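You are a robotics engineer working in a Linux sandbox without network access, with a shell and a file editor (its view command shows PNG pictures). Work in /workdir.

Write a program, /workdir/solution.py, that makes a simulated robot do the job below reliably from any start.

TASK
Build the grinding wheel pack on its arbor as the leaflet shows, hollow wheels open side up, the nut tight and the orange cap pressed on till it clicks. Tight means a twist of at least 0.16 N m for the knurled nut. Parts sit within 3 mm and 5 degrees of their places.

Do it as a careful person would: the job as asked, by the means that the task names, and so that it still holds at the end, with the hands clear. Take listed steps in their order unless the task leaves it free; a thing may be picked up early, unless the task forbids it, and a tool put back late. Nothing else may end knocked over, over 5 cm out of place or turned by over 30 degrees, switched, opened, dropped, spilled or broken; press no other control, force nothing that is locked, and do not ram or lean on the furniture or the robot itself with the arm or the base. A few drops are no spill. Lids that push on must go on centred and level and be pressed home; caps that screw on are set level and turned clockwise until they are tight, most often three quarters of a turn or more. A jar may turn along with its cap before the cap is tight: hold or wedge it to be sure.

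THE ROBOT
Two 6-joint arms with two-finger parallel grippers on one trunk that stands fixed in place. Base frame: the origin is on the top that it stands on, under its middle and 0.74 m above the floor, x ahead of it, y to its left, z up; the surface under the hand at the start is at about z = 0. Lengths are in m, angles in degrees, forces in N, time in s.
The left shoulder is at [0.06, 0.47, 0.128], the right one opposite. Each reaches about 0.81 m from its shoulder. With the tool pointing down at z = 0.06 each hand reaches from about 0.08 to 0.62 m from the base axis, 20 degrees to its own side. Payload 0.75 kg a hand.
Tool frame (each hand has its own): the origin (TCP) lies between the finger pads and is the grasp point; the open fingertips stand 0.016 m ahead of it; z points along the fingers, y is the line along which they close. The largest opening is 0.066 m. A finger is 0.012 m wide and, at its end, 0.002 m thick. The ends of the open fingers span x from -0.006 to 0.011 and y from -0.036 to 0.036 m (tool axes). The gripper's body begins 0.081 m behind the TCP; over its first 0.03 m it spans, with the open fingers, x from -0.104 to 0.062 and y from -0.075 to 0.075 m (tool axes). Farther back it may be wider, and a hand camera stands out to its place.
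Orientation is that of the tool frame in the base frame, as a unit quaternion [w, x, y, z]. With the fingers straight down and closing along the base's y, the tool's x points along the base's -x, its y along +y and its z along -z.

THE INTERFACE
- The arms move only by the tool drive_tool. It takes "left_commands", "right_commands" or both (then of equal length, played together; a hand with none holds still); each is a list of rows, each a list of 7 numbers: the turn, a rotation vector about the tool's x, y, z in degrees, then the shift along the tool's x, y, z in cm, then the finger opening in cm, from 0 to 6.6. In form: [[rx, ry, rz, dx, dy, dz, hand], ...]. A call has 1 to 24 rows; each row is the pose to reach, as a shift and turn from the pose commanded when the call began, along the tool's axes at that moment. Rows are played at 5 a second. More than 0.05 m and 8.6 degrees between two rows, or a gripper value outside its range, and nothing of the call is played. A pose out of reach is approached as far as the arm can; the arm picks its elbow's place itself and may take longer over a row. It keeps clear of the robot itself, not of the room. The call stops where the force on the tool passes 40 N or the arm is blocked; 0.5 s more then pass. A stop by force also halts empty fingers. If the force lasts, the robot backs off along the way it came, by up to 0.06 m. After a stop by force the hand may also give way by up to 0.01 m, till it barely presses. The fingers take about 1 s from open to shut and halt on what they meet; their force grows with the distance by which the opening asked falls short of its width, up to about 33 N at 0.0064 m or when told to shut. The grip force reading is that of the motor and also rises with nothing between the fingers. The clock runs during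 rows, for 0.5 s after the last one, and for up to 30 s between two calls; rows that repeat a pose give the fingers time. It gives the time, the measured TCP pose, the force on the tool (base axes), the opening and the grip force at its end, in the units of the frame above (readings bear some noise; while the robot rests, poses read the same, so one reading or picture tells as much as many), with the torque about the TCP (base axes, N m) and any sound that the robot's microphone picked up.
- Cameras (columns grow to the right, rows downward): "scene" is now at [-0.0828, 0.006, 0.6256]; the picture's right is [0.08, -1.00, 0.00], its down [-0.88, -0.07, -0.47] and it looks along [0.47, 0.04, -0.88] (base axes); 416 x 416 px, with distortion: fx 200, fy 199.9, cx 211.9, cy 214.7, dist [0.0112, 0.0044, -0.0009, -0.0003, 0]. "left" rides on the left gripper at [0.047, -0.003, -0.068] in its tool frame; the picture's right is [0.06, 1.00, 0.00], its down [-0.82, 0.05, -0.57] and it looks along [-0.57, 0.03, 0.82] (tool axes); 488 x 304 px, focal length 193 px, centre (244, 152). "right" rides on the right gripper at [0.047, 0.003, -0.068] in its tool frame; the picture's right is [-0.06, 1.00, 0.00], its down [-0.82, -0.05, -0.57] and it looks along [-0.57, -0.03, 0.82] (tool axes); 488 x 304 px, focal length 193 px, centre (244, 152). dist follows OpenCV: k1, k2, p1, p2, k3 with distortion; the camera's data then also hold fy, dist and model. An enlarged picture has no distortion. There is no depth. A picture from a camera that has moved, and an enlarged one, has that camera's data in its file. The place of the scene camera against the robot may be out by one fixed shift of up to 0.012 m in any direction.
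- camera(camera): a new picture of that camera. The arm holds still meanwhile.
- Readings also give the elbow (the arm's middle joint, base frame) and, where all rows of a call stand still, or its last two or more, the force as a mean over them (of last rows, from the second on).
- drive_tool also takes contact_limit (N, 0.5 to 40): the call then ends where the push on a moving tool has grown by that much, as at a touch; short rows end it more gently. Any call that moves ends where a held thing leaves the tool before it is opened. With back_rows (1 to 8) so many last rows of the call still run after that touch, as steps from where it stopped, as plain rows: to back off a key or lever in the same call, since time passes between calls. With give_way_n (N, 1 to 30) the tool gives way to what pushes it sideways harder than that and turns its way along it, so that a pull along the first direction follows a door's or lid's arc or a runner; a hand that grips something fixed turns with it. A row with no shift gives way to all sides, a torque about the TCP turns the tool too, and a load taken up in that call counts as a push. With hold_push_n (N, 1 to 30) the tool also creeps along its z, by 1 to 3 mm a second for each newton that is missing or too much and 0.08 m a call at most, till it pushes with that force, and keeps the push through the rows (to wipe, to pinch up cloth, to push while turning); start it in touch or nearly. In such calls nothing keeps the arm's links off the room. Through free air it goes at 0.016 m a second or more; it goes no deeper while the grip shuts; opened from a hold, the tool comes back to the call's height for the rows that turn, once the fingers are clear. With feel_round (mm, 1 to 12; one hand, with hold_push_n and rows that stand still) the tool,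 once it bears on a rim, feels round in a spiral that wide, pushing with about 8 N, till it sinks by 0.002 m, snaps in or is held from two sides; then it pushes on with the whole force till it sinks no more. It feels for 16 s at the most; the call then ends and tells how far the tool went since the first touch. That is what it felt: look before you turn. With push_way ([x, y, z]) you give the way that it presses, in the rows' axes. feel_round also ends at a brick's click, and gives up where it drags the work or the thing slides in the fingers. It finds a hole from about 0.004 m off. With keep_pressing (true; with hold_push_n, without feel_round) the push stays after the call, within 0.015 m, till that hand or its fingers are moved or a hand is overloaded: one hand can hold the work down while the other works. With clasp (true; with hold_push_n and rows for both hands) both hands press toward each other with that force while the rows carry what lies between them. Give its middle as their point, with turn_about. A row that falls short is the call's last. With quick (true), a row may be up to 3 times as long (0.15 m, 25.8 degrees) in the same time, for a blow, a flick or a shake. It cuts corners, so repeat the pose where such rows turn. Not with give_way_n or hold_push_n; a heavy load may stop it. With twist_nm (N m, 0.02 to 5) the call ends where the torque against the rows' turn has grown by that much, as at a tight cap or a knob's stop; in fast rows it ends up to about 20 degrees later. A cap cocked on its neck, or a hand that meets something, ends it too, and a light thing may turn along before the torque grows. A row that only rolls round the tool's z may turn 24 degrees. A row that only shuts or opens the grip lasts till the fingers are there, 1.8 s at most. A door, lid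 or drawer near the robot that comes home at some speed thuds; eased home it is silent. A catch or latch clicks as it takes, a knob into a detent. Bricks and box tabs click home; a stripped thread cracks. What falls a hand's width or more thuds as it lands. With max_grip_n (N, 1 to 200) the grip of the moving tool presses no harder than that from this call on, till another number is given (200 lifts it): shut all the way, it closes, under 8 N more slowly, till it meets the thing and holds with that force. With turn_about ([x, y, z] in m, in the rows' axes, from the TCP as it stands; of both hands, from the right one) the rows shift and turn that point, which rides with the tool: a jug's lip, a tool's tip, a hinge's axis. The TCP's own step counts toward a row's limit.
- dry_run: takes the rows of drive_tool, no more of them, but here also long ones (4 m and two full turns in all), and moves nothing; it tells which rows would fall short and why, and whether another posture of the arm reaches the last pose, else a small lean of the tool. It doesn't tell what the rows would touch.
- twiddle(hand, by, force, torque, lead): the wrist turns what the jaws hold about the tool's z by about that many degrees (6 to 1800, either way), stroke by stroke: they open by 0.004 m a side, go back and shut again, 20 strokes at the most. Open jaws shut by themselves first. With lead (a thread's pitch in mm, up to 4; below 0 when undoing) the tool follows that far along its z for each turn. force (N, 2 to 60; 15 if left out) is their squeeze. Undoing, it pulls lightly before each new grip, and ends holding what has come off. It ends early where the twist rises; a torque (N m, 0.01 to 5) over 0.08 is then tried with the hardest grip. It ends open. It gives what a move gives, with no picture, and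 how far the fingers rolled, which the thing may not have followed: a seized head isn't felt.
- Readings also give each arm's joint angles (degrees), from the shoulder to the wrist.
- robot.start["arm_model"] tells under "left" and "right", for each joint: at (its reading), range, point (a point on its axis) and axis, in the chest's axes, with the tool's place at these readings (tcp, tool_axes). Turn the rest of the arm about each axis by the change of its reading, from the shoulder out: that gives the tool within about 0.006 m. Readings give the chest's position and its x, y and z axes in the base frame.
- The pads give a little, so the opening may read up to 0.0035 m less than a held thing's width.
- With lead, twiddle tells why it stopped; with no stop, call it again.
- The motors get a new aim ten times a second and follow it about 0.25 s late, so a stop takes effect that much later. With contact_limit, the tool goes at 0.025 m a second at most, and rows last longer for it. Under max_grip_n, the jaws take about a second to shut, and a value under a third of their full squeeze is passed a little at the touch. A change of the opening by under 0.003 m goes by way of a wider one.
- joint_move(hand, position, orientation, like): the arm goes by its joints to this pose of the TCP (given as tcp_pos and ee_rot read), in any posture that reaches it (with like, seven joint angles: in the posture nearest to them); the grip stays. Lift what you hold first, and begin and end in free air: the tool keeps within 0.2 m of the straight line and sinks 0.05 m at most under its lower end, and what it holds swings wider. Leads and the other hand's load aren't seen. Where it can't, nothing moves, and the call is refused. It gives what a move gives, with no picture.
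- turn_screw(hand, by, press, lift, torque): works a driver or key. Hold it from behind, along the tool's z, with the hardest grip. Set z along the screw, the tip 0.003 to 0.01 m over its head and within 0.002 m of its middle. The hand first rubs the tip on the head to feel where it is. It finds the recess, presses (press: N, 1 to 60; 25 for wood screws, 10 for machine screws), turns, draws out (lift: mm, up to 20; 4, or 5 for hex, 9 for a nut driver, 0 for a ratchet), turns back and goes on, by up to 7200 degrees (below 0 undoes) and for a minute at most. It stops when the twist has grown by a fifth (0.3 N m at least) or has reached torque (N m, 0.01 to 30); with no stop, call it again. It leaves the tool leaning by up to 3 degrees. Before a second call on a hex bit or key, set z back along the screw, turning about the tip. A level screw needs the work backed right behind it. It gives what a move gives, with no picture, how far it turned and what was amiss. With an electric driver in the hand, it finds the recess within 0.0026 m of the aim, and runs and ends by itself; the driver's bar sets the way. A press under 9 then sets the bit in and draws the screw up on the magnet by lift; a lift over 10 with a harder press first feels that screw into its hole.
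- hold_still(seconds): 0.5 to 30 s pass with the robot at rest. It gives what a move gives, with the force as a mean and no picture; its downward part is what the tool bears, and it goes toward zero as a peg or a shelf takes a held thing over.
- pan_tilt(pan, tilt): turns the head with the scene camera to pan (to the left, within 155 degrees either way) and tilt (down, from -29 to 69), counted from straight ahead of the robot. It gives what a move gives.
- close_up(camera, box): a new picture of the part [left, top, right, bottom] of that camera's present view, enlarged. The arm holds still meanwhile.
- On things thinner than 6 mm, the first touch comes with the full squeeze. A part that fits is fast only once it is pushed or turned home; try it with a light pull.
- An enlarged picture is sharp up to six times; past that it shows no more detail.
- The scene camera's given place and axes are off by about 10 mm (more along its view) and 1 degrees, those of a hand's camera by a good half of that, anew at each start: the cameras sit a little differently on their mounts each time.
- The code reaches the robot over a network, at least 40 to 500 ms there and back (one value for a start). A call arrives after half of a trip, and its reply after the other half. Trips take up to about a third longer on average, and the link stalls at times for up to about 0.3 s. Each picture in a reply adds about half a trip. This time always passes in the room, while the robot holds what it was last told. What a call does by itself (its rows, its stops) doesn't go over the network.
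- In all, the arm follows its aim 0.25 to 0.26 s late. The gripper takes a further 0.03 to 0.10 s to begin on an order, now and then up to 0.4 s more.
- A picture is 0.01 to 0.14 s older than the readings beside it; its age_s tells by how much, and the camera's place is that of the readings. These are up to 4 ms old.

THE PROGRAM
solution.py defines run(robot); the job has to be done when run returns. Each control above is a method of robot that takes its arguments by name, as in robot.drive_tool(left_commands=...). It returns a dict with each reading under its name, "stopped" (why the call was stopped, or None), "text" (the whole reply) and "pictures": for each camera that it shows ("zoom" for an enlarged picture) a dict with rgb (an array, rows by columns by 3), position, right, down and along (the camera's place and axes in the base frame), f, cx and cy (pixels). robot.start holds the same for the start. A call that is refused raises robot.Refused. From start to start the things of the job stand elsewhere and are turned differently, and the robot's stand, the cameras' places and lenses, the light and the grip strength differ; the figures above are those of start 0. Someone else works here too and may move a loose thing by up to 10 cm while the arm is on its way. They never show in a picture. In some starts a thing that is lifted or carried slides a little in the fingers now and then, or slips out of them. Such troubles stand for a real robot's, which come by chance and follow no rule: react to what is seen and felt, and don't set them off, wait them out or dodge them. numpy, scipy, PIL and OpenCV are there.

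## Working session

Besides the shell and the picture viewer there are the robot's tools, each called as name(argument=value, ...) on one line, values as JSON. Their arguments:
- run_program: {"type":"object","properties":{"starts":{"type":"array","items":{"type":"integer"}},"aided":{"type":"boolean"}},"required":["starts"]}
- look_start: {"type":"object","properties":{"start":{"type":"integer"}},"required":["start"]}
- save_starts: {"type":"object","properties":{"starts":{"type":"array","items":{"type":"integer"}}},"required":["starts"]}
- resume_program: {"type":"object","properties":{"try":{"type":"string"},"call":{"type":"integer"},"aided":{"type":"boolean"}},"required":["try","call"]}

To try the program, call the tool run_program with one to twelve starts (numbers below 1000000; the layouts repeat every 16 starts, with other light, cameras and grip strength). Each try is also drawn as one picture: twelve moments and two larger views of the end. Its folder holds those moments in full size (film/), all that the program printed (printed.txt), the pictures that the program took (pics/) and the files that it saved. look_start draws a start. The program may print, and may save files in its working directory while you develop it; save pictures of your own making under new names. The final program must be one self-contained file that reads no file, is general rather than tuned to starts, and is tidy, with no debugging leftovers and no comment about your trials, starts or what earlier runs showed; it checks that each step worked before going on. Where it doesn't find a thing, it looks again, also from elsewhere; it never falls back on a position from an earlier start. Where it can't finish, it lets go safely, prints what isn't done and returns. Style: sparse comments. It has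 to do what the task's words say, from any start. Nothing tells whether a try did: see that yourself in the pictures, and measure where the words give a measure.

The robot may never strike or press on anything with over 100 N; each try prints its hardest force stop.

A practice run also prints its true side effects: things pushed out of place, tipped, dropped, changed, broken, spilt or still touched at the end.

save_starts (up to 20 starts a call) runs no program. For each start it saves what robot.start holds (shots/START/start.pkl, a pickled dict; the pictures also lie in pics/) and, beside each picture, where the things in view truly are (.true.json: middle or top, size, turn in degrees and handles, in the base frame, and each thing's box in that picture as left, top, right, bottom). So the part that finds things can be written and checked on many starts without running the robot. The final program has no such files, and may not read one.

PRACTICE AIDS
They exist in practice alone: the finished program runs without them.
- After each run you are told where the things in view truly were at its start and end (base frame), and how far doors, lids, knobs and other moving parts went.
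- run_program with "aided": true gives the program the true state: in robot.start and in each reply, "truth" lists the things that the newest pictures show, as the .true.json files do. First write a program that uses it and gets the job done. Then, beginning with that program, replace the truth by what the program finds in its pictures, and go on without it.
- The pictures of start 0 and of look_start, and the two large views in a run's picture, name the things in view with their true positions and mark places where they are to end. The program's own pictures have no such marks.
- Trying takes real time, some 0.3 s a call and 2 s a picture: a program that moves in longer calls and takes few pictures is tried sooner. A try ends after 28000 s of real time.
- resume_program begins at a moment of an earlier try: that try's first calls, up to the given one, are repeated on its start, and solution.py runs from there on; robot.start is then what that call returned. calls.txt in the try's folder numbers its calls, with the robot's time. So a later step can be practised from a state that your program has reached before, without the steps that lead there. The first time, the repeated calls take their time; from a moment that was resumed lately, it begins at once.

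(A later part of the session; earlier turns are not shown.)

```bash
cd /workdir; cat dev/f_room.py
```

```text
from e_find import *  # DEV


def box_skin(low, high):
    points = grid(*(np.linspace(a, b, (b - a) // 16 + 2) for a, b in zip(low, high)))
    return points[((points == low) | (points == high)).any(1)] * MM


def box_gap(points, low, high):
    return norm(points - np.clip(points, np.multiply(low, MM), np.multiply(high, MM)), axis=1)


def drum(radius, low, high):
    return np.vstack([circle(radius, 16) + Z * z for z in (low, high)]) * MM


HAND = np.vstack([box_skin((-41, -75, -106), (37, 75, -81)), box_skin((-116, -28, -140), (-41, 28, -98)),
                  box_skin((36, -13, -90), (64, 13, -64)), box_skin((-41, -25, -175), (24, 25, -106)),
                  box_skin((-24, -24, -81), (24, 24, -71))])
POLE = Shape([(0, 0), (30, 0), (30, 600), (0, 600)]), upright(np.zeros(3), np.array([-0.14, 0, 0.6]))
FOOT = Shape([(0, 0), (55, 0), (55, 14), (35, 14), (35, 50), (0, 50)]), Pose()
BASES = [(Shape([(0, 0), (108, 0), (108, 20), (78, 20), (78, 190), (0, 190)]), Pose(p=[0.06, y, 0]))
         for y in (0.47, -0.47)]


class Thing:
    """A part and its pose: in the room, or in the tool's frame while a hand holds it."""

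    def __init__(self, part, pose, trust=1.0):
        self.part, self.pose, self.trust = part, pose, trust


class Room:
    """What stands where."""

    def __init__(self):
        self.arbor = self.leaflet = None
        self.stack, self.boards, self.pegs, self.things = Arbor(0), [], [], []

    def floor_gaps(self, points, pegs=True):
        gaps = [points[:, 2]] + [box_gap(board.inv(points), (-75, -115, -9), (75, 115, 10)) for board in self.boards]
        if self.arbor:
            gaps.append(box_gap(self.arbor.inv(points), (-45, -50, -9), (45, 50, 11)))
        return np.min(gaps + [PEG.shape.distance(points - peg + 3 * MM * Z) for peg in self.pegs if pegs], 0)

    def side_gaps(self, points, skip=None):
        bodies = [POLE, FOOT, *BASES] + [(thing.part.shape, thing.pose) for thing in self.things if thing is not skip]
        if self.arbor:
            bodies.append((self.stack, self.arbor))
        gaps = [shape.distance(pose.inv(points)) for shape, pose in bodies]
        if self.leaflet:
            local = self.leaflet.inv(points)
            front = local @ unit(np.array([-265, 0, 152]))
            gaps.append(np.maximum(front, box_gap(local, (0, -210, 0), (193, 210, 265))) - 8 * MM)
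        return np.min(gaps, 0)

    def gaps(self, arm, joints, opening, load=None, skip=None):
        """How far the arm keeps from the floor, and from all that stands on it."""
        tool, _, places = arm.chain(joints)
        slim = [finger_points(opening, 1), finger_points(opening, -1)] + ([load.pose(load.part.hull)] if load else [])
        slim, links = tool(np.vstack(slim)), np.linspace(0, 1, 7)[:, None]
        links = np.vstack([places[4] + 0.03 * tool.z * links[::3], places[4] + (places[2] - places[4]) * links])
        points = np.vstack([slim, tool(HAND), links])
        padding = np.repeat([0, 4 * MM, 45 * MM], [len(slim), len(HAND), len(links)])
        return (self.floor_gaps(points) - padding).min(), (self.side_gaps(points, skip) - padding).min()

    def support(self, point):
        """The height of what lies under a point."""
        if any(norm((point - peg)[:2]) < 15 * MM for peg in self.pegs):
            return 18 * MM
        return 10 * MM if self.floor_gaps(np.array([[*point[:2], 5 * MM]]))[0] < 1e-6 else 0.0

    def grounded(self, part, pose, eye):
        """The pose moved along the line of sight till the part touches the floor, if that is near."""
        poses = [pose.shifted(unit(eye - pose.p) * by) for by in np.arange(-5, 12, 0.5) * MM]
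        clear = [self.floor_gaps(option(part.hull), False).min() > 0 for option in poses]
        return pose if clear[0] or not any(clear) else poses[clear.index(True)]

    def in_sight(self, eye, point, radius):
        """Whether a thing at this point shows clear of the arbor."""
        share = np.linspace(0.05, 1, 40)[:, None]
        gaps = self.stack.distance(self.arbor.inv(point + (eye - point) * share))
        return (gaps > 0.6 * radius * (1 - share[:, 0])).all()

    def blank(self, view):
        """Rules out what shows the leaflet, the arbor or the robot."""
        hulls = [self.leaflet(LEAFLET.corners), POLE[1](drum(24, 0, 450)), drum(55, 0, 10)]
        hulls += [pose(drum(*size)) for _, pose in BASES for size in ((110, 0, 20), (78, 0, 170))]
        hulls += [self.arbor(drum(o[:, 0].max(), o[:, 1].min(), o[:, 1].max())) for o in self.stack.outlines[1:]]
        hulls += [self.arbor(drum(22, 31, 44)), self.arbor(drum(10, 44, 168))]
        for hull in hulls:
            ahead = view.pose.inv(hull)[:, 2] > 0.02
            if ahead.sum() > 2:
                view.free[view.silhouette(hull[ahead], 2)] = 0
        return view
```

```bash
cd /workdir; cat dev/g_plan.py
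```

```text
from f_room import *  # DEV

PAD = np.array([3, 0, 9]) * MM  # the middle of the finger pads, in the tool frame
FINGERTIPS = np.array([3.5, 0, 16]) * MM
STANDOFF = 0.07
HOVER = 12 * MM


def spread_for(part):
    return min(2 * part.radius + 14 * MM, OPEN)


def release_for(step):
    """How wide the fingers open on the arbor: there is little room inside a hollow wheel."""
    return 2 * PACK[step].radius + 6 * MM if step and PACK[step - 1].hollow else spread_for(PACK[step])


def tilt_of(part, axis):
    tilt = angle(axis, Z)
    return tilt if part.sided else min(tilt, 180 - tilt)


def backed(pose, distance):
    return pose.shifted(-distance * pose.z)


class Planner:
    """Chooses grasps, ways onto the arbor, resting places and routes."""

    def __init__(self, room, arms):
        self.room, self.arms, self.known, self.failed = room, arms, {}, []

    def free(self, arm, pose, opening, margin, load=None, skip=None):
        """The joint angles for a pose that is in reach and clear of everything, else None."""
        joints = arm.reach(pose)
        if joints is not None and min(self.room.gaps(arm, joints, opening, load, skip)) > margin:
            return joints

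    def route(self, arm, goal):
        """Postures that lead to the goal, with the arm raised on the way as far as need be."""
        def gap(joints):
            return min(self.room.gaps(arm, joints, max(arm.opening, 0.02), arm.load))

        @lru_cache(None)
        def leg(first, last, berth):
            first, last = np.array(first), np.array(last)
            postures = arm.arc(first, last) if abs(first - last).max() > 0.01 else []
            for joints in postures:
                at = arm.chain(joints)[0].p
                needed = min([berth] + [own - 1.5 * MM + 0.12 * norm(at - end) for end, own in ends])
                if joints[1] < min(arm.limits[1, 0] + 5, start[1]) or gap(joints) < needed:
                    return None
            return postures

        start, up = arm.posture, -np.eye(6)[1]
        ends = [(arm.chain(joints)[0].p, gap(joints)) for joints in (start, goal)]
        lifts = sorted(grid([0, 6, 12, 20, 30, 45], [0, 6, 12, 20, 30, 45]).tolist(), key=sum)
        for berth, fold in ((0.02, 0), (0.02, 25), (0.02, -25), (0.008, 0)):
            tuck = fold * np.eye(6)[2] + max(fold, 0) * up
            for first, last in lifts:
                stops = [tuple(joints) for joints in (start, start + first * up + tuck, goal + last * up + tuck, goal)]
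                if all(leg(*stops[i:i + 2], berth) is not None for i in (0, 2, 1)):
                    return [joints for i in range(3) for joints in leg(*stops[i:i + 2], berth)]
        raise Trouble("there is no free way")

    def mounting(self, arm, step, load):
        """The best way to bring a held part onto the arbor: its cost, the tool's pose over the tip and its lowest."""
        part, room = load.part, self.room
        axis = load.pose.z if part.sided or load.pose.z[2] < 0 else -load.pose.z
        if angle(axis, -Z) > 48:
            return None
        level = swing(DOWN @ axis, Z) @ DOWN
        stack, opening = Arbor.after(step), release_for(step)
        fingers = np.vstack([finger_points(opening, 1), finger_points(opening, -1)])
        fingers, hand = ((points - load.pose.p) @ level.T for points in (fingers, HAND))
        low = top = TIP + part.height / 2 + HOVER
        while low > seat_of(step) + part.height / 2 and stack.distance(fingers + Z * (low - MM)).min() > 2.5 * MM \
                and (stack.distance(hand + Z * (low - MM)).min() > 7 * MM and hand[:, 2].min() + low > 0.04):
            low -= MM
        if low + part.height / 2 > TIP and part is not CAP:
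            return None
        options = []
        for yaw in arm.heading(room.arbor.p) + np.arange(-180, 180, 20):
            R = turn(Z * yaw) @ level
            poses = [Pose(R, room.arbor(Z * height) - R @ load.pose.p) for height in (top, low)]
            joints = [arm.reach(poses[0])]
            joints += [None if joints[0] is None else arm.reach(poses[1])]
            if joints[1] is not None and abs(joints[0] - joints[1]).max() < 40:
                options.append((max(map(arm.strain, joints)), poses, joints))
        for cost, poses, joints in sorted(options, key=lambda option: option[0]):
            if min(room.gaps(arm, joints[0], opening)) > 0 and room.gaps(arm, joints[1], opening)[1] > 0:
                return (cost + 0.03 * (low - seat_of(step) - part.height / 2) / MM, *poses)

    def sequel(self, arm, step, lean):
        """What it will cost to go on with a part that is gripped at this lean to its axis."""
        part = PACK[step]
        if not part.sided and abs(lean) > 90:
            lean = (lean + 360) % 360 - 180
        if (arm, step, lean) not in self.known:
            way = self.mounting(arm, step, Thing(part, Pose(facing_down(0, lean).T, PAD)))
            regrip = 20 if abs(lean) < 62 else 35 if abs(lean) < 145 else np.inf
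            self.known[arm, step, lean] = way[0] if way else regrip
        return self.known[arm, step, lean]

    def grasp(self, thing, step, near=None, margin=2.5 * MM):
        """The best grasp of a thing: the arm and the tool's pose. An arm that is near keeps its posture if it can."""
        part, axis = thing.part, thing.pose.z
        axis = axis if part.sided or axis[2] > 0 else -axis
        frame = turn(Z * np.degrees(np.arctan2(axis[1], axis[0]))) @ turn(Y * angle(axis, Z))
        wide = part.outline[part.outline[:, 0] == part.shape.radius, 1] * MM
        waist = thing.pose.p + axis * (wide.min() if part.hollow and part is not CAP else 0)
        options = []
        for arm in self.arms:
            for spin, lean in grid(np.arange(0, 360, 15 if margin else 7.5), np.arange(-180, 180, 7.5)):
                R = frame @ facing_down(spin, lean)
                if R[2, 2] < -0.62 and abs(R[2, 1]) < 0.42:
                    cost = self.sequel(arm, step, lean) + 0.03 * angle(R[:, 2], -Z) + 12 * abs(R[2, 1])
                    cost += 5 * norm(waist - arm.shoulder) + (lean < 0)
                    cost += sum(8 * max(np.trace(R @ failed.T) - 2.3, 0) for failed in self.failed)
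                    if near:
                        cost += 0.04 * norm(turn_of(R @ arm.pose.R.T)) if arm is near else 6
                    options.append((cost, arm, Pose(R, waist - R @ PAD)))
        best = np.inf, None, None
        for cost, arm, tool in sorted(options, key=lambda option: option[0]):
            if cost >= best[0]:
                break
            joints = arm.reach(tool)
            if joints is not None and cost + arm.strain(joints) < best[0]:
                extra, tool = self.fitted(arm, thing, tool, waist, margin)
                if cost + arm.strain(joints) + extra < best[0]:
                    best = cost + arm.strain(joints) + extra, arm, tool
        return best[1:] if best[1] else None

    def fitted(self, arm, thing, tool, waist, margin):
        """Raises a grasp till the fingers clear the floor; with what that and the things around it cost."""
        part, room = thing.part, self.room
        fingers = np.vstack([finger_points(opening, side) for side in (1, -1)
                             for opening in np.linspace(2 * part.radius, spread_for(part), 3)])
        most = (3 * MM if part.hollow and part is not CAP else part.height / 2 + 1 * MM) + 5 * MM * (not margin)
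        lifts = [lift for lift in np.arange(0, most, 0.5 * MM)
                 if room.floor_gaps(tool(fingers) + Z * lift).min() > margin]
        if not lifts:
            return np.inf, None
        tool, gaps = tool.shifted(Z * lifts[0]), []
        for distance in (0, 0.025, STANDOFF):
            joints = arm.reach(backed(tool, distance))
            floor, side = (0, 0) if joints is None else room.gaps(arm, joints, spread_for(part), skip=thing)
            if floor <= 0.8 * margin or side <= margin:
                return np.inf, None
            gaps.append(side)
        hidden = not room.in_sight((backed(tool, STANDOFF) @ arm.mount).p, waist, part.radius)
        cramped = max(margin + 4 * MM - room.floor_gaps(tool(fingers) + 4 * MM * Z, False).min(), 0)
        return (0.6 * lifts[0] + cramped) / MM + 0.4 * max(18 - min(gaps) / MM, 0) + 15 * hidden, tool

    def resting(self, arm, step):
        """The tool's pose for setting the held part down on free table, as near upright as it can be put."""
        part, room, load = arm.load.part, self.room, arm.load
        tilts = {lean: tilt_of(part, facing_down(0, lean) @ load.pose.z) for lean in np.arange(-40, 46, 2.5)}
        rest = next((rest for rest in (0, 88) if any(abs(tilt - rest) < 22 for tilt in tilts.values())), 180)
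        leans = sorted(tilts, key=lambda lean: abs(tilts[lean] - rest) + 0.2 * abs(lean))[:4:3]
        spots = grid(np.arange(-0.01, 0.5, 0.025), np.arange(-0.42, 0.43, 0.025), [5 * MM])
        room_at = room.side_gaps(spots)
        for board in room.boards:
            room_at = np.minimum(room_at, box_gap(board.inv(spots), (-75, -115, 0), (75, 115, 10)))
        room_at = np.minimum(room_at, norm((spots - room.arbor.p)[:, :2], axis=1) - 0.09)
        cost = norm(spots - arm.pose.p, axis=1) * 0.3 + abs(norm(spots - arm.shoulder, axis=1) - 0.38)
        cost -= 3 * np.minimum(room_at, 0.09)
        for spot in spots[[i for i in np.argsort(cost) if room_at[i] > part.radius + 20 * MM][:25]]:
            for lean, yaw in grid(leans, arm.heading(spot) + np.array([0, 45, -45, 90, -90, 135, -135])):
                R = facing_down(yaw, lean)
                lowest = (load.pose(part.hull) @ R.T)[:, 2].min()
                tool = Pose(R, [*(spot - R @ load.pose.p)[:2], 1.5 * MM - lowest])
                if self.free(arm, tool, spread_for(part), 1 * MM) is None \
                        or self.free(arm, tool.shifted(0.04 * Z), spread_for(part), 10 * MM, load) is None:
                    continue
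                axis = (tool @ load.pose).z
                lying = upright([*spot[:2], part.radius], axis * [1, 1, 0])
                if rest != 88 or self.grasp(Thing(part, lying), step):
                    return tool
        raise Trouble("there is no place to set it down")

    def vantage(self, point, radius):
        """An arm and its posture for a look at a point."""
        for height, lean in ((0.12, 0), (0.12, 20), (0.16, 20), (0.2, 20), (0.14, 35), (0.2, 35)):
            for arm in sorted(self.arms, key=lambda arm: norm(point - arm.shoulder)):
                for yaw in arm.heading(point) + np.array([0, 40, -40, 80, -80, 120, -120]):
                    tool = backed(Pose(facing_down(yaw, lean), point), height)
                    joints = self.free(arm, tool, OPEN, 15 * MM)
                    if joints is not None and self.room.in_sight((tool @ arm.mount).p, point, radius):
                        return arm, joints
```

```bash
cd /workdir; sed -n 1,330p dev/h_job.py
```

```text
from g_plan import *  # DEV

TILES = grid([0.0, 0.22, 0.44], [0.39, 0.13, -0.13, -0.39], [0.01])
SPOTS = grid([0.0, 0.14, 0.28, 0.42], [0.08, -0.08, 0.22, -0.22, 0.36, -0.36], [0])
VIEWPOINTS = [(0, 0, 0.05), (60, 25, 0), (-60, 5, 0.02), (0, 30, 0.02), (30, 10, 0.06), (-30, 20, 0.03)]
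NUT_GRIP = NUT.height + 1 * MM  # the TCP's height over the nut's foot
TIGHT = 0.27  # N m; well over the 0.16 that is asked, as the reading bears friction


class Job:
    def __init__(self, robot):
        self.robot, self.room, self.step = robot, Room(), 0
        self.arms, self.head = [Arm(robot, side) for side in ("left", "right")], Head(robot)
        self.plan = Planner(self.room, self.arms)
        self.doubted, self.released, self.spins, self.strokes = [], False, False, 0

    # Moving about

    def travel(self, arm, goal):
        """Takes an arm to a posture, with the other one out of the way."""
        for other in self.arms:
            if other is not arm:
                self.park(other)
        self.swing(arm, goal)

    def swing(self, arm, goal):
        if goal is None:
            raise Trouble("a pose is out of reach")
        if arm.follow(arm.chain(joints)[0] for joints in self.plan.route(arm, goal)):
            raise Trouble("the arm was stopped on its way")

    def park(self, arm):
        if not arm.parked:
            self.swing(arm, arm.reach(arm.home))

    def withdraw(self, arm, distance=0.05, skip=None):
        """Draws the hand back the way that keeps it clearest of things."""
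        start, options = arm.pose, []
        for way in (Z, unit(Z - start.z), -start.z):
            joints = [arm.solve(start.shifted(way * distance * share), arm.posture)
                      for share in (0.15, 0.3, 0.5, 0.75, 1)]
            if joints[-1] is not None and joints[-1][2] > 15:
                gaps = [min(self.room.gaps(arm, j, arm.opening, arm.load, skip)) for j in joints]
                options.append((np.minimum(gaps, 6 * MM).sum() + 0.01 * gaps[-1], start.shifted(way * distance)))
        if options:
            arm.move(max(options, key=lambda option: option[0])[1])
        elif distance > 0.01:
            self.withdraw(arm, 0.7 * distance, skip)

    # Finding things

    def spot_arbor(self):
        """A picture of the arbor by the head, and its pose as that shows it."""
        shape = self.room.stack
        shifts = grid(np.arange(-0.06, 0.06, 0.003), np.arange(-0.14, 0.14, 0.003), [-0.03, 0, 0.03])
        for y in (0, 0.25, -0.25):
            wide = self.head.look(np.array([0.22, y, 0.03]), 0.19)
            for guess in search(wide, shape, [Pose(p=[x, y, 0]) for x in (0.12, 0.22, 0.32)], shifts, 2):
                view = self.head.look(guess(Z * 0.07), 0.1)
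                score, seen = find_arbor(view, shape, guess, 0.012, 0.03, 0, 40)
                note('scene arbor', score, seen.p / MM, turn_of(seen.R))  # DEV
                if score > 0.45:
                    return view, seen
        raise Trouble("the arbor isn't to be seen")

    def sight_arbor(self, arm, known):
        """The arbor's match and its pose in the frame of a hand's camera. Till it is known, a wide look leads."""
        room, guess = self.room, self.room.arbor
        if not known:
            wide = arm.look(guess(Z * 0.09), 0.14)
            score, pose = find_arbor(wide, room.stack, guess, 0.075, 0.016, 4, 4)
            note('  wide', arm.side, score, pose.p / MM, turn_of(pose.R))  # DEV
            guess, known = (pose, True) if score > FAIR else (guess, False)
        view = arm.look(guess(Z * 0.09), 0.075)
        score, pose = find_arbor(view, room.stack, guess, *((0.02, 0.008, 0, 0) if known else (0.035, 0.016, 4, 4)))
        note('  sighting', arm.side, score, pose.p / MM, turn_of(pose.R)); shot('arbor', view, (room.stack, pose))  # DEV
        return score, view.pose.inv @ pose

    def tune(self, arm, sightings, yaw):
        """Adds this hand's sightings of the arbor from several sides, and fits the arms to them."""
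        room, count, heading = self.room, 0, arm.heading(self.room.arbor.p)
        for roll, lean, short in VIEWPOINTS:
            point = room.arbor(Z * 0.225) - turn(Z * heading) @ X * short
            self.travel(arm, arm.reach_any(Pose(facing_down(heading, lean + more) @ turn(Z * roll), point)
                                           for more in range(0, 25, 5)))
            score, seen = self.sight_arbor(arm, count > 0)
            if score > SURE:
                sightings.append((arm, arm.joints, seen))
                room.arbor = calibrate(self.arms, sightings, room.arbor, yaw)
                count += 1
            if count == 3:
                break
        if count < 2:
            raise Trouble("a hand camera doesn't show the arbor")

    def set_up(self):
        """Finds the arbor and tunes the cameras and arms on it."""
        for arm in self.arms:
            self.park(arm)
            if not any(arm.find_mount() for _ in range(2)):
                raise Trouble("a hand camera doesn't show its fingers")
        view, seen = self.spot_arbor()
        yaw, sightings = turn_of(seen.R)[2], []
        levelled = seen.turned(swing(seen.z, Z), view.pose.p).p * [1, 1, 0]
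        self.room.arbor = Pose(turn(Z * yaw), (levelled + view.on_level(view.project(seen.p), 0)) / 2)
        for arm in self.arms:
            self.tune(arm, sightings, yaw)
        self.head.error = self.room.arbor @ seen.inv @ self.head.error
        self.survey()

    def survey(self):
        """Looks over the whole table with the head."""
        for arm in self.arms:
            self.park(arm)
        room, view = self.room, self.head.look(np.array([0.3, 0, 0.06]), 0.46)
        room.leaflet = find_leaflet(view)
        room.boards = find_boards(view)
        room.pegs = [peg for board in room.boards for peg in board(PEGS)
                     if sample(view.tint("wood"), view.project(peg + circle(7 * MM, 8))).mean() < 0.75]
        note('leaflet', room.leaflet.p / MM, match(view, LEAFLET, room.leaflet)[0], 'boards', [b.p / MM for b in room.boards], len(room.pegs))  # DEV
        views = [room.blank(self.head.look(point, 0.16)) for point in TILES]
        room.things = [thing for thing in room.things
                       if not room.in_sight(view.pose.p, thing.pose.p, thing.part.radius)]
        self.take_note(find_parts(views, PACK[self.step:]))

    def take_note(self, fits):
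        """Keeps the likeliest places of the parts still wanted. A place counts for less each time it has misled."""
        things, kept = list(self.room.things), []
        for score, part, pose in fits:
            doubts = sum(kind is part and norm(point - pose.p) < 0.02 for kind, point in self.doubted)
            things.append(Thing(part, pose, score * 0.8 ** doubts))
        for thing in sorted(things, key=lambda thing: -thing.trust):
            if sum(other.part is thing.part for other in kept) < PACK[self.step:].count(thing.part) \
                    and not any(overlap(thing.part, thing.pose.p, other.part, other.pose.p) for other in kept):
                kept.append(thing)
                if thing not in self.room.things: note('  found', thing.part.name, thing.trust, thing.pose.p / MM, angle(thing.pose.z, Z))  # DEV
        self.room.things = kept

    def seek(self, parts, beyond=()):
        """Looks with the hands for what the head doesn't show well: where it may be, round the arbor, and beyond."""
        room = self.room
        behind = unit((room.arbor.p - camera_pose(self.head.lens).p) * [1, 1, 0])
        points = [room.arbor.p + turn(Z * way) @ behind * out
                  for way, out in ((0, 0.07), (0, 0.14), (90, 0.07), (-90, 0.07), (180, 0.07))]
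        points, visited = [*points, *beyond], []
        while points:
            found = [thing.part for thing in room.things if thing.trust >= FAIR]
            if all(found.count(part) >= parts.count(part) for part in parts):
                return
            unsure = [thing.pose.p * [1, 1, 0] for thing in room.things if thing.part in parts and thing.trust < FAIR]
            unsure = [point for point in unsure if all(norm(point - other) > 0.025 for other in visited)]
            point = (unsure or points).pop(0)
            visited.append(point)
            spot = self.plan.vantage(point + 0.01 * Z, 0.02)
            if spot:
                self.travel(*spot)
                view = room.blank(spot[0].look(point + 0.01 * Z, 0.09))
                shot('seek', view)  # DEV
                self.take_note(find_parts([view], PACK[self.step:]))

    def find(self, part):
        def likeliest():
            things = [thing for thing in self.room.things if thing.part is part]
            return max(things, key=lambda thing: thing.trust, default=None)

        if not likeliest():
            self.survey()
        self.seek([part], SPOTS)
        if not likeliest():
            raise Trouble("it isn't to be seen")
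        return likeliest()

    def rested(self, view, part, pose):
        """The pose with the part resting on what is under it: level, if the picture bears that out."""
        fits = [(likeness(view, part, pose), self.room.grounded(part, pose, view.pose.p))]
        for floor in (0, 10 * MM, 18 * MM):
            point = view.on_level(view.project(pose.p), floor + part.height / 2)
            if abs(self.room.support(point) - floor) < MM and abs(point[2] - pose.p[2]) < 12 * MM:
                level = upright(point, Z * np.sign(pose.z[2]))
                level = locate(view, part.shape, level, 2 * MM, 0, (np.array([20, 20, 0.4]) * MM, 0.1))
                on_peg = floor > 15 * MM and angle(level.z, pose.z) < 12
                fits.append((likeness(view, part, level) + (0.5 if on_peg else 0.06), level))
        return max(fits, key=lambda fit: fit[0])[1]

    def inspect(self, arm, thing):
        """Takes a first close look at a thing and at the boards beside it."""
        part, room = thing.part, self.room
        view = arm.look(thing.pose.p, part.radius + 0.035)
        score, pose = fit_part(view, part, thing.pose.p, 0.02, 8 * MM)
        alike = locate(view, part.shape, thing.pose, 0.02, 8 * MM, (16 * MM, 6))
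        note('  inspect', part.name, score, angle(pose.z, Z), 'alike', likeness(view, part, alike), angle(alike.z, Z))  # DEV
        if likeness(view, part, alike) > score - 0.05:
            score, pose = likeness(view, part, alike), alike
        note('    rival', rivalry(view, part, pose), (pose.p - thing.pose.p) / MM); shot('far', view, (part.shape, pose))  # DEV
        if score < max(FAINT, rivalry(view, part, pose) - 0.04):
            self.doubted.append((part, thing.pose.p))
            room.things.remove(thing)
            raise Trouble("it isn't where it was seen")
        for i, board in enumerate(room.boards):
            if box_gap(board.inv(pose.p[None]), (-75, -115, 0), (75, 115, 30))[0] < 0.03:
                slack = np.array([3, 3, 0.05]) * MM, [0.02, 0.02, 0.5]
                room.boards[i] = refine(view, BOARD, board, [10, 6, 3, 2], slack)
        thing.pose = self.rested(view, part, same_end(part, right_end(view, part, pose), thing.pose))
        note('    rested', thing.pose.p / MM, angle(thing.pose.z, Z), likeness(view, part, thing.pose))  # DEV

    def track(self, arm, thing, reach):
        """Follows a thing from close by, where its size also tells how far off it is."""
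        part = thing.part
        view = arm.look(thing.pose.p, part.radius + 0.015)
        level = abs(thing.pose.z[2]) > 0.999
        pose = locate(view, part.shape, thing.pose, reach, 4 * MM, (4 * MM, 0.7 if level else 6))
        score = likeness(view, part, pose)
        note('  track', score, match(view, part.shape, pose)[0], (pose.p - thing.pose.p) / MM, angle(pose.z, thing.pose.z)); shot('near', view, (part.shape, pose))  # DEV
        if score < TRACE:
            self.room.things.remove(thing)
            raise Trouble("it has gone from its place")
        thing.pose = Pose(thing.pose.R, pose.p) if level else pose

    def check_load(self, arm):
        """Makes sure of the held part, and of how it sits in the fingers. Gives the picture."""
        load, part = arm.load, arm.load.part
        if arm.opening < 0.5 * min(2 * part.radius, part.height):
            raise Trouble("it slipped out of the fingers")
        expected = arm.pose @ load.pose
        view = arm.look(expected.p - 0.01 * Z, 0.045)
        pose = refine(view, part.shape, expected, [4, 3, 2, 1.5, 1, 1], (0.6 * MM, 1))
        score = likeness(view, part, pose)
        other, moved = fit_part(view, part, expected.p, 10 * MM, 4 * MM, score < 0.45)
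        moved = same_end(part, refine(view, part.shape, moved, [2, 1.5, 1, 1], (5 * MM, 10)), expected)
        note('  in hand', score, (arm.pose.inv @ pose).p / MM, angle(pose.z, expected.z), 'free', other, (arm.pose.inv @ moved).p / MM, angle(moved.z, expected.z), 'was', load.pose.p / MM, arm.opening / MM)  # DEV
        if other > score + 0.05 and (moved.z @ expected.z > 0 or not part.hollow):
            pose = moved
        shot('held', view, (part.shape, pose))  # DEV
        load.pose = arm.pose.inv @ right_end(view, part, pose)
        return view

    # Handling parts

    def approach(self, thing):
        """Brings a hand before a thing, looking anew until grasp and picture agree. Gives the arm and the grasp."""
        arm, steady = None, False
        for looks in range(5):
            choice = self.plan.grasp(thing, self.step, arm) or self.plan.grasp(thing, self.step, arm, 0)
            if choice:
                chosen, grip = choice
                standoff = backed(grip, STANDOFF)
                note('  grasp', chosen.side, 'lean', angle(grip.z, -Z), angle(grip.z, -thing.pose.z), chosen.reach(grip))  # DEV
                if chosen is arm and arm.pose.near(standoff, 0.025, 12):
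                    return arm, grip
                self.travel(chosen, chosen.reach(standoff))
                if chosen is arm and steady:
                    return arm, grip
                arm = chosen
            else:
                spot = None if arm else self.plan.vantage(thing.pose.p, thing.part.radius)
                if not spot:
                    raise Trouble("the fingers can't get at it")
                arm = spot[0]
                self.travel(*spot)
            before = thing.pose
            self.inspect(arm, thing)
            steady = looks and norm(thing.pose.p - before.p) < 3 * MM and abs(thing.pose.z @ before.z) > 0.99
        raise Trouble("it gives no steady picture")

    def pick(self, thing):
        """Lifts a thing; gives the arm that holds it."""
        part = thing.part
        arm, grip = self.approach(thing)
        arm.aim = spread_for(part)
        arm.move(backed(grip, 0.028))
        for reach in (10 * MM, 4 * MM):
            before = thing.pose.p
            self.track(arm, thing, reach)
            grip = grip.shifted(thing.pose.p - before)
            if reach > 5 * MM:
                arm.settle(backed(grip, 0.024), 1.5 * MM, 5 * MM, 2, grip.z)
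                arm.move(backed(grip, 2 * MM), 0.008, contact_limit=22)
        arm.settle(grip, 1.2 * MM, 1.5 * MM, 3)
        note('  at grip', (arm.pose.p - grip.p) / MM, arm.force)  # DEV
        if norm(arm.pose.p - grip.p) > 4 * MM:
            raise Trouble("the fingers don't get round it")
        arm.fingers(0)
        held = arm.pose.inv @ thing.pose
        note('  shut', arm.opening / MM, held.p / MM)  # DEV
        self.room.things.remove(thing)
        if not arm.spans(part):
            arm.fingers(spread_for(part))
            raise Trouble("the fingers didn't get hold of it")
        arm.load = Thing(part, Pose(swing(held.z, held.z * [1, 0, 1]) @ held.R, held.p * [1, 0, 1]))
        arm.move(arm.pose.shifted(0.014 * Z))
        self.withdraw(arm, 0.03)
        self.check_load(arm)
        return arm

    def set_down(self, arm):
        part, tool = arm.load.part, self.plan.resting(arm, self.step)
        self.travel(arm, arm.reach(tool.shifted(0.04 * Z)))
        arm.move(tool.shifted(6 * MM * Z))
        arm.move(tool, 0.004, contact_limit=15)
        arm.settle(tool, 3 * MM, 1.5 * MM, 1)
        thing = Thing(part, arm.pose @ arm.load.pose)
        note('  set down', thing.pose.p / MM, angle(thing.pose.z, Z), arm.force)  # DEV
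        self.let_go(arm, spread_for(part))
        self.room.things.insert(0, thing)
        self.withdraw(arm, 0.06, thing)

    def let_go(self, arm, opening):
        arm.ease()
        arm.fingers(opening)
        arm.load = None

    # Work at the arbor

    def line_up(self, arm):
        """Brings the held part over the arbor's tip. Gives the tool's pose with the part's foot at the tip's
        height, and the lowest that the foot may go; None if the part is held too awkwardly."""
        part, room = arm.load.part, self.room
        for _ in range(4):
            way = self.plan.mounting(arm, self.step, arm.load)
            if not way:
                return None
            if not arm.pose.near(way[1], 0.015, 8):
                self.travel(arm, arm.reach(way[1]))
            view = self.check_load(arm)
            held = arm.pose @ arm.load.pose
            seen = refine(view, room.stack, room.arbor, [4, 3, 2, 1.5, 1, 1], (2 * MM, 0.2), (part.shape, held))
            note('  arbor offset', (seen(Z * TIP) - room.arbor(Z * TIP)) / MM, match(view, room.stack, seen, (part.shape, held))[0]); shot('over', view, (room.stack, seen, (part.shape, held)))  # DEV
            lean = swing(held.z * np.sign(held.z[2]), Z)
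            top = arm.pose.turned(lean, held.p).shifted(seen(Z * (TIP + part.height / 2)) - held.p)
            if norm(turn_of(lean)) < 8 and norm((top.p - arm.pose.p)[:2]) < 8 * MM:
```

```bash
cd /workdir; sed -n 330,630p dev/h_job.py
```

```text
            if norm(turn_of(lean)) < 8 and norm((top.p - arm.pose.p)[:2]) < 8 * MM:
                arm.settle(top.shifted(7 * MM * Z), 1.2 * MM, 3 * MM, 4)
                note('  over tip', (arm.pose.p - top.p) / MM, arm.force)  # DEV
                return top, (way[2] @ arm.load.pose).p[2] - part.height / 2
        raise Trouble("it doesn't keep still in the fingers")

    def wriggle(self, arm, goal, axis):
        """Goes down to a pose while twisting to and fro about the axis, as over a step in the shaft."""
        heights = np.arange(0, (arm.pose.p - goal.p)[2] - 0.6 * MM, 1.2 * MM)[::-1]
        return arm.follow((goal.shifted(Z * height).turned(turn(Z * 8 * np.sin(i * np.pi / 4)), axis)
                           for i, height in enumerate(heights, 1)), contact_limit=18)

    def thread_on(self, arm, top, lowest):
        """Lowers the held part onto the arbor and lets it go. False if it doesn't go over the tip."""
        part, width = arm.load.part, arm.opening

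        def foot():
            return TIP + (arm.pose.p - top.p)[2]

        def lower(height, twisting=False):
            goal = top.shifted(Z * (max(height, lowest) - TIP))
            for _ in range(3):
                if (arm.pose.p - goal.p)[2] > 2.5 * MM and abs(arm.opening - width) < MM and arm.force[2] < 16:
                    if twisting:
                        self.wriggle(arm, goal, (top @ arm.load.pose).p)
                    else:
                        arm.move(goal, 0.008, contact_limit=18)
                    note('  lowered', twisting, max(height, lowest) / MM, foot() / MM, (arm.pose.p - top.p)[:2] / MM, arm.force, arm.opening / MM)  # DEV

        lower(TIP - 14 * MM, part in (NUT, CAP))
        if arm.opening < part.radius:
            raise Trouble("it slipped out of the fingers")
        if foot() > TIP - (3.5 if part is CAP else 6) * MM:
            arm.ease()
            arm.move(top.shifted(HOVER * Z))
            return False
        if part is CAP:
            self.press_cap(arm)
        elif part is NUT:
            lower(seat_of(self.step) + THREAD, True)
        else:
            lower(SHOULDER + 6 * MM)
            lower(SHOULDER - 14 * MM, True)
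            if foot() < SHOULDER - 7 * MM:
                lower(lowest)
        self.let_go(arm, release_for(self.step))
        self.released = True
        self.leave_arbor(arm)
        return True

    def press_cap(self, arm):
        start = arm.pose.p
        for _ in range(25):
            if self.clicked() or arm.force[2] > 26 or norm(arm.pose.p - start) > 10 * MM or arm.nudge(-3 * MM * Z):
                break
            note('   press', (arm.pose.p - self.room.arbor.p) / MM, arm.force)  # DEV

    def clicked(self):
        return any("snap" in arm.sounds for arm in self.arms)

    def leave_arbor(self, arm):
        clear = arm.pose.shifted(Z * max(TIP + 0.03 - arm.pose.p[2], 0.015))
        if arm.move(clear) or arm.pose.p[2] < clear.p[2] - 6 * MM:
            arm.move(clear)

    def over_arbor(self, opening, roll=0):
        """Brings the nearer hand over the arbor, as upright as it can stand there."""
        arbor = self.room.arbor
        arm = min(self.arms, key=lambda arm: norm(arm.shoulder - arbor.p))
        turns = [facing_down(arm.heading(arbor.p), lean) @ turn(Z * roll) for lean in range(0, 30, 4)]
        self.travel(arm, arm.reach_any(Pose(R, arbor(Z * (TIP + 0.032))) for R in turns))
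        arm.fingers(opening)
        return arm, turns[0]

    def on_arbor(self, arm):
        """How well the part of this step shows on the arbor, seated or caught higher up, and the place of its foot."""
        part, room = PACK[self.step], self.room
        seat, screen = seat_of(self.step) + part.height / 2, (room.stack, room.arbor)
        view = arm.look(room.arbor(Z * max(seat, (seat + SHOULDER) / 2)), 0.055)
        heights = np.arange(max(seat - 3 * MM, SHOULDER - 8 * MM), TIP + part.height / 2 + 2 * MM, 1.5 * MM)
        poses = sorted((Pose(p=room.arbor(Z * height)) for height in heights),
                       key=lambda pose: -match(view, part.shape, pose, screen, 3)[0])
        fits = [refine(view, part.shape, pose, [3, 2, 1.5, 1, 1], (np.array([1, 1, 5]) * MM, 1), screen)
                for pose in poses[:4] + [Pose(p=room.arbor(Z * seat))]]
        fits += [locate(view, part.shape, pose, 3 * MM, 0, (3 * MM, 10), screen) for pose in poses[:2]]
        score, pose = max(((likeness(view, part, pose, screen), pose) for pose in fits), key=lambda fit: fit[0])
        note('  on arbor', score, (pose.p - room.arbor(Z * seat)) / MM, angle(pose.z, Z), 'at seat', likeness(view, part, fits[4], screen)); shot('seated', view, (part.shape, pose, screen))  # DEV
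        return score, pose.p - Z * part.height / 2

    def fit_on(self):
        """Gets the part of this step onto the arbor."""
        part = PACK[self.step]
        if self.released and self.on_arbor(self.over_arbor(OPEN)[0])[0] > TRACE:
            if not self.spins:
                return
            self.take_off()
        self.released, self.spins, self.strokes = False, False, 0
        for _ in range(4):
            arm = self.pick(self.find(part))
            self.arms[0].sounds = self.arms[1].sounds = ""
            for _ in range(4):
                place = self.line_up(arm)
                if not place:
                    break
                if self.thread_on(arm, *place):
                    return
            self.set_down(arm)
        raise Trouble("it can't be got over the arbor's tip")

    def seat(self):
        """Makes sure that the part has slid right down; where it hangs, the fingertips help it on."""
        part, arbor = PACK[self.step], self.room.arbor
        rest = seat_of(self.step) + THREAD * (part is NUT)
        above = [arm for arm in self.arms if norm((arm.pose.p - arbor.p)[:2]) < 0.03]
        arm = above[0] if above else self.over_arbor(OPEN)[0]
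        for roll in (90, 0, 45, -45, None):
            score, foot = self.on_arbor(arm)
            if score > TRACE and foot[2] < max(rest + 2.5 * MM, SHOULDER - 16 * MM):
                return
            if roll is None:
                raise Trouble("it isn't seen to sit in its place")
            arm, R = self.over_arbor(0.024, roll)
            if score > TRACE or roll == 45:
                hanging = foot[2] + part.rise if score > TRACE else TIP
                tips = max(rest + part.rise - 3 * MM, min(hanging - 12 * MM, SHOULDER - 5 * MM))
                goal = Pose(R, arbor(Z * tips) - R @ FINGERTIPS)
                arm.settle(goal.shifted(Z * (max(TIP, hanging) + 6 * MM - tips)))
                arm.move(goal.shifted(Z * (hanging + 6 * MM - tips)), 0.008, contact_limit=18)
                for _ in range(3):
                    if (arm.pose.p - goal.p)[2] > 2.5 * MM and arm.force[2] < 12:
                        self.wriggle(arm, goal, arbor.p)
                        note('  helped on', (arm.pose.p - goal.p) / MM, arm.force)  # DEV
                arm.ease()
                self.leave_arbor(arm)
                arm.fingers(0.05)

    def take_off(self):
        """Lifts a nut that doesn't catch the thread off the arbor, and sets it down to be turned over."""
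        arm, R = self.over_arbor(0.04)
        arm.settle(Pose(R, self.on_arbor(arm)[1] + Z * NUT_GRIP), 1.2 * MM, 2 * MM, 3)
        arm.fingers(0)
        if not arm.spans(NUT) or arm.move(arm.pose.shifted(15 * MM * Z), 0.008, contact_limit=25):
            self.let_go(arm, 0.04)
            raise Trouble("it neither gets tight nor comes off")
        arm.load = Thing(NUT, Pose(p=Z * (NUT_GRIP - NUT.height / 2)))
        self.leave_arbor(arm)
        self.check_load(arm)
        self.set_down(arm)

    def tighten(self, arm, idle, wanted):
        """Turns the gripped nut in small steps; gives the highest twist beyond that of the idle wrist."""
        width, twist = arm.opening, 0
        for _ in range(16):
            if twist >= wanted or arm.opening < width - 1.5 * MM or arm.roll(4):
                break
            twist = max(twist, arm.torque[2] - idle)
            note('   twist', arm.posture[5], arm.torque[2] * 10, idle * 10, arm.opening / MM)  # DEV
        return twist

    def screw_down(self):
        """Runs the nut down stroke by stroke, and tightens it with a fresh grip once it resists.
        False if it has slid down without catching the thread."""
        arm, R = self.over_arbor(0.04, -150)
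        seat, idle, snug, wanted = seat_of(self.step), [], False, TIGHT
        for _ in range(24):
            score, foot = self.on_arbor(arm)
            if score < TRACE or not seat - 3 * MM < foot[2] < seat + THREAD + 4 * MM:
                foot = self.room.arbor(Z * (seat + THREAD / 2))
            elif foot[2] < seat + THREAD / 2 and not snug and not 0 < self.strokes < 18:
                return False
            centre = foot + Z * NUT_GRIP
            arm.settle(Pose(R, centre), 1.2 * MM, 2 * MM, 3)
            arm.roll(5)
            idle.append(arm.torque[2])
            arm.fingers(0)
            if not arm.spans(NUT):
                raise Trouble("the fingers don't get hold of it")
            start, twist = arm.posture[5], 0
            self.strokes += 1
            if snug:
                twist = self.tighten(arm, np.median(idle), wanted)
                snug = twist > TIGHT / 2
            else:
                snug = bool(arm.roll(250, 11, twist_nm=0.1))
                idle += [] if snug else [arm.torque[2]]
            note('  stroke', start, arm.posture[5], np.array(idle[-2:]) * 10, arm.force, snug, (arm.pose.p - centre) / MM)  # DEV
            self.let_go(arm, 0.04)
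            if not arm.settle(Pose(arm.pose.R, centre), 3 * MM, 4 * MM, 3):
                raise Trouble("the hand doesn't stay over it")
            if twist >= wanted:
                self.leave_arbor(arm)
                if self.on_arbor(arm)[1][2] > seat + 5 * MM:
                    raise Trouble("it is tight but stands too high")
                return True
            if twist > TIGHT / 2:
                wanted = max(wanted - 0.03, 0.21)
            arm.roll(-abs(arm.posture[5] - start) - 5)
        raise Trouble("it doesn't get tight")

    def click_cap(self):
        """Presses on the cap with shut fingers, unless it has clicked already."""
        if not self.clicked():
            arm, R = self.over_arbor(0.04)
            score, foot = self.on_arbor(arm)
            if score < TRACE:
                raise Trouble("it isn't on the arbor")
            arm.fingers(0.008)
            top = max(foot[2], seat_of(self.step)) + CAP.height
            arm.settle(Pose(R, self.room.arbor(Z * (top + 3 * MM)) - R @ FINGERTIPS))
            self.press_cap(arm)
            arm.ease()
            self.leave_arbor(arm)
            if not self.clicked():
                raise Trouble("it doesn't click")
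        self.seat()

    # The whole job

    def make_safe(self):
        """Leaves both hands empty and clear of things."""
        for arm in self.arms:
            if arm.load:
                arm.fingers(0)
                if arm.opening > 5 * MM:
                    self.set_down(arm)
                else:
                    arm.load, self.released = None, True
            if not arm.parked:
                arm.ease()
                arm.fingers(max(arm.aim, arm.opening + 5 * MM))
                self.withdraw(arm)

    def persist(self, action, tries, recover=()):
        """Repeats an action that runs into trouble, after setting things right."""
        for attempt in range(tries):
            try:
                for remedy in recover if attempt else ():
                    remedy()
                return action()
            except (Trouble, ValueError, self.robot.Refused):
                import sys, traceback; note('TROUBLE', sys.exc_info()[1] if sys.exc_info()[0] is Trouble else traceback.format_exc())  # DEV
                if attempt == tries - 1:
                    raise

    def note_failure(self):
        """Has the next grasp come from another side."""
        self.plan.failed += [arm.pose.R for arm in self.arms if not arm.parked]

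    def add_part(self):
        part = PACK[self.step]
        for _ in range(4):
            self.persist(self.fit_on, 12, [self.note_failure, self.make_safe, self.survey])
            self.persist(self.click_cap if part is CAP else self.seat, 3, [self.make_safe])
            self.spins = part is NUT and not self.persist(self.screw_down, 3, [self.make_safe])
            if not self.spins:
                return
            note('SPINS')  # DEV
        raise Trouble("it doesn't catch the thread")

    def build(self):
        self.persist(self.set_up, 3, [self.make_safe])
        self.persist(lambda: self.seek(PACK), 2, [self.make_safe])
        while self.step < len(PACK):
            note('STEP', self.step, PACK[self.step].name)  # DEV
            self.persist(self.add_part, 2, [self.make_safe, self.survey])
            self.step += 1
            self.room.stack, self.plan.failed, self.doubted, self.released = Arbor.after(self.step), [], [], False
        for arm in self.arms:
            self.persist(lambda: self.park(arm), 3, [self.make_safe])

    def unload(self):
        """Lowers what is still held till it touches something, and lets it go."""
        for arm in self.arms:
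            if arm.load:
                lowest = arm.pose(arm.load.pose(arm.load.part.hull))[:, 2].min()
                arm.move(arm.pose.shifted(-lowest * Z), 0.008, contact_limit=12)
                self.let_go(arm, spread_for(arm.load.part))

    def give_up(self, reason):
        left = ", ".join(part.name for part in PACK[self.step:])
        print(f"Not done: {left or 'taking the hands clear'} ({reason}).")
        try:
            self.persist(self.make_safe, 2, [self.unload])
            for arm in self.arms:
                self.park(arm)
        except Exception as trouble:
            print(f"The hands aren't parked ({trouble}).")


def run(robot):
    job = Job(robot)
    try:
        job.build()
        print("The pack is built, the nut is tight and the cap has clicked.")
    except Exception as trouble:
        job.give_up(trouble)
```

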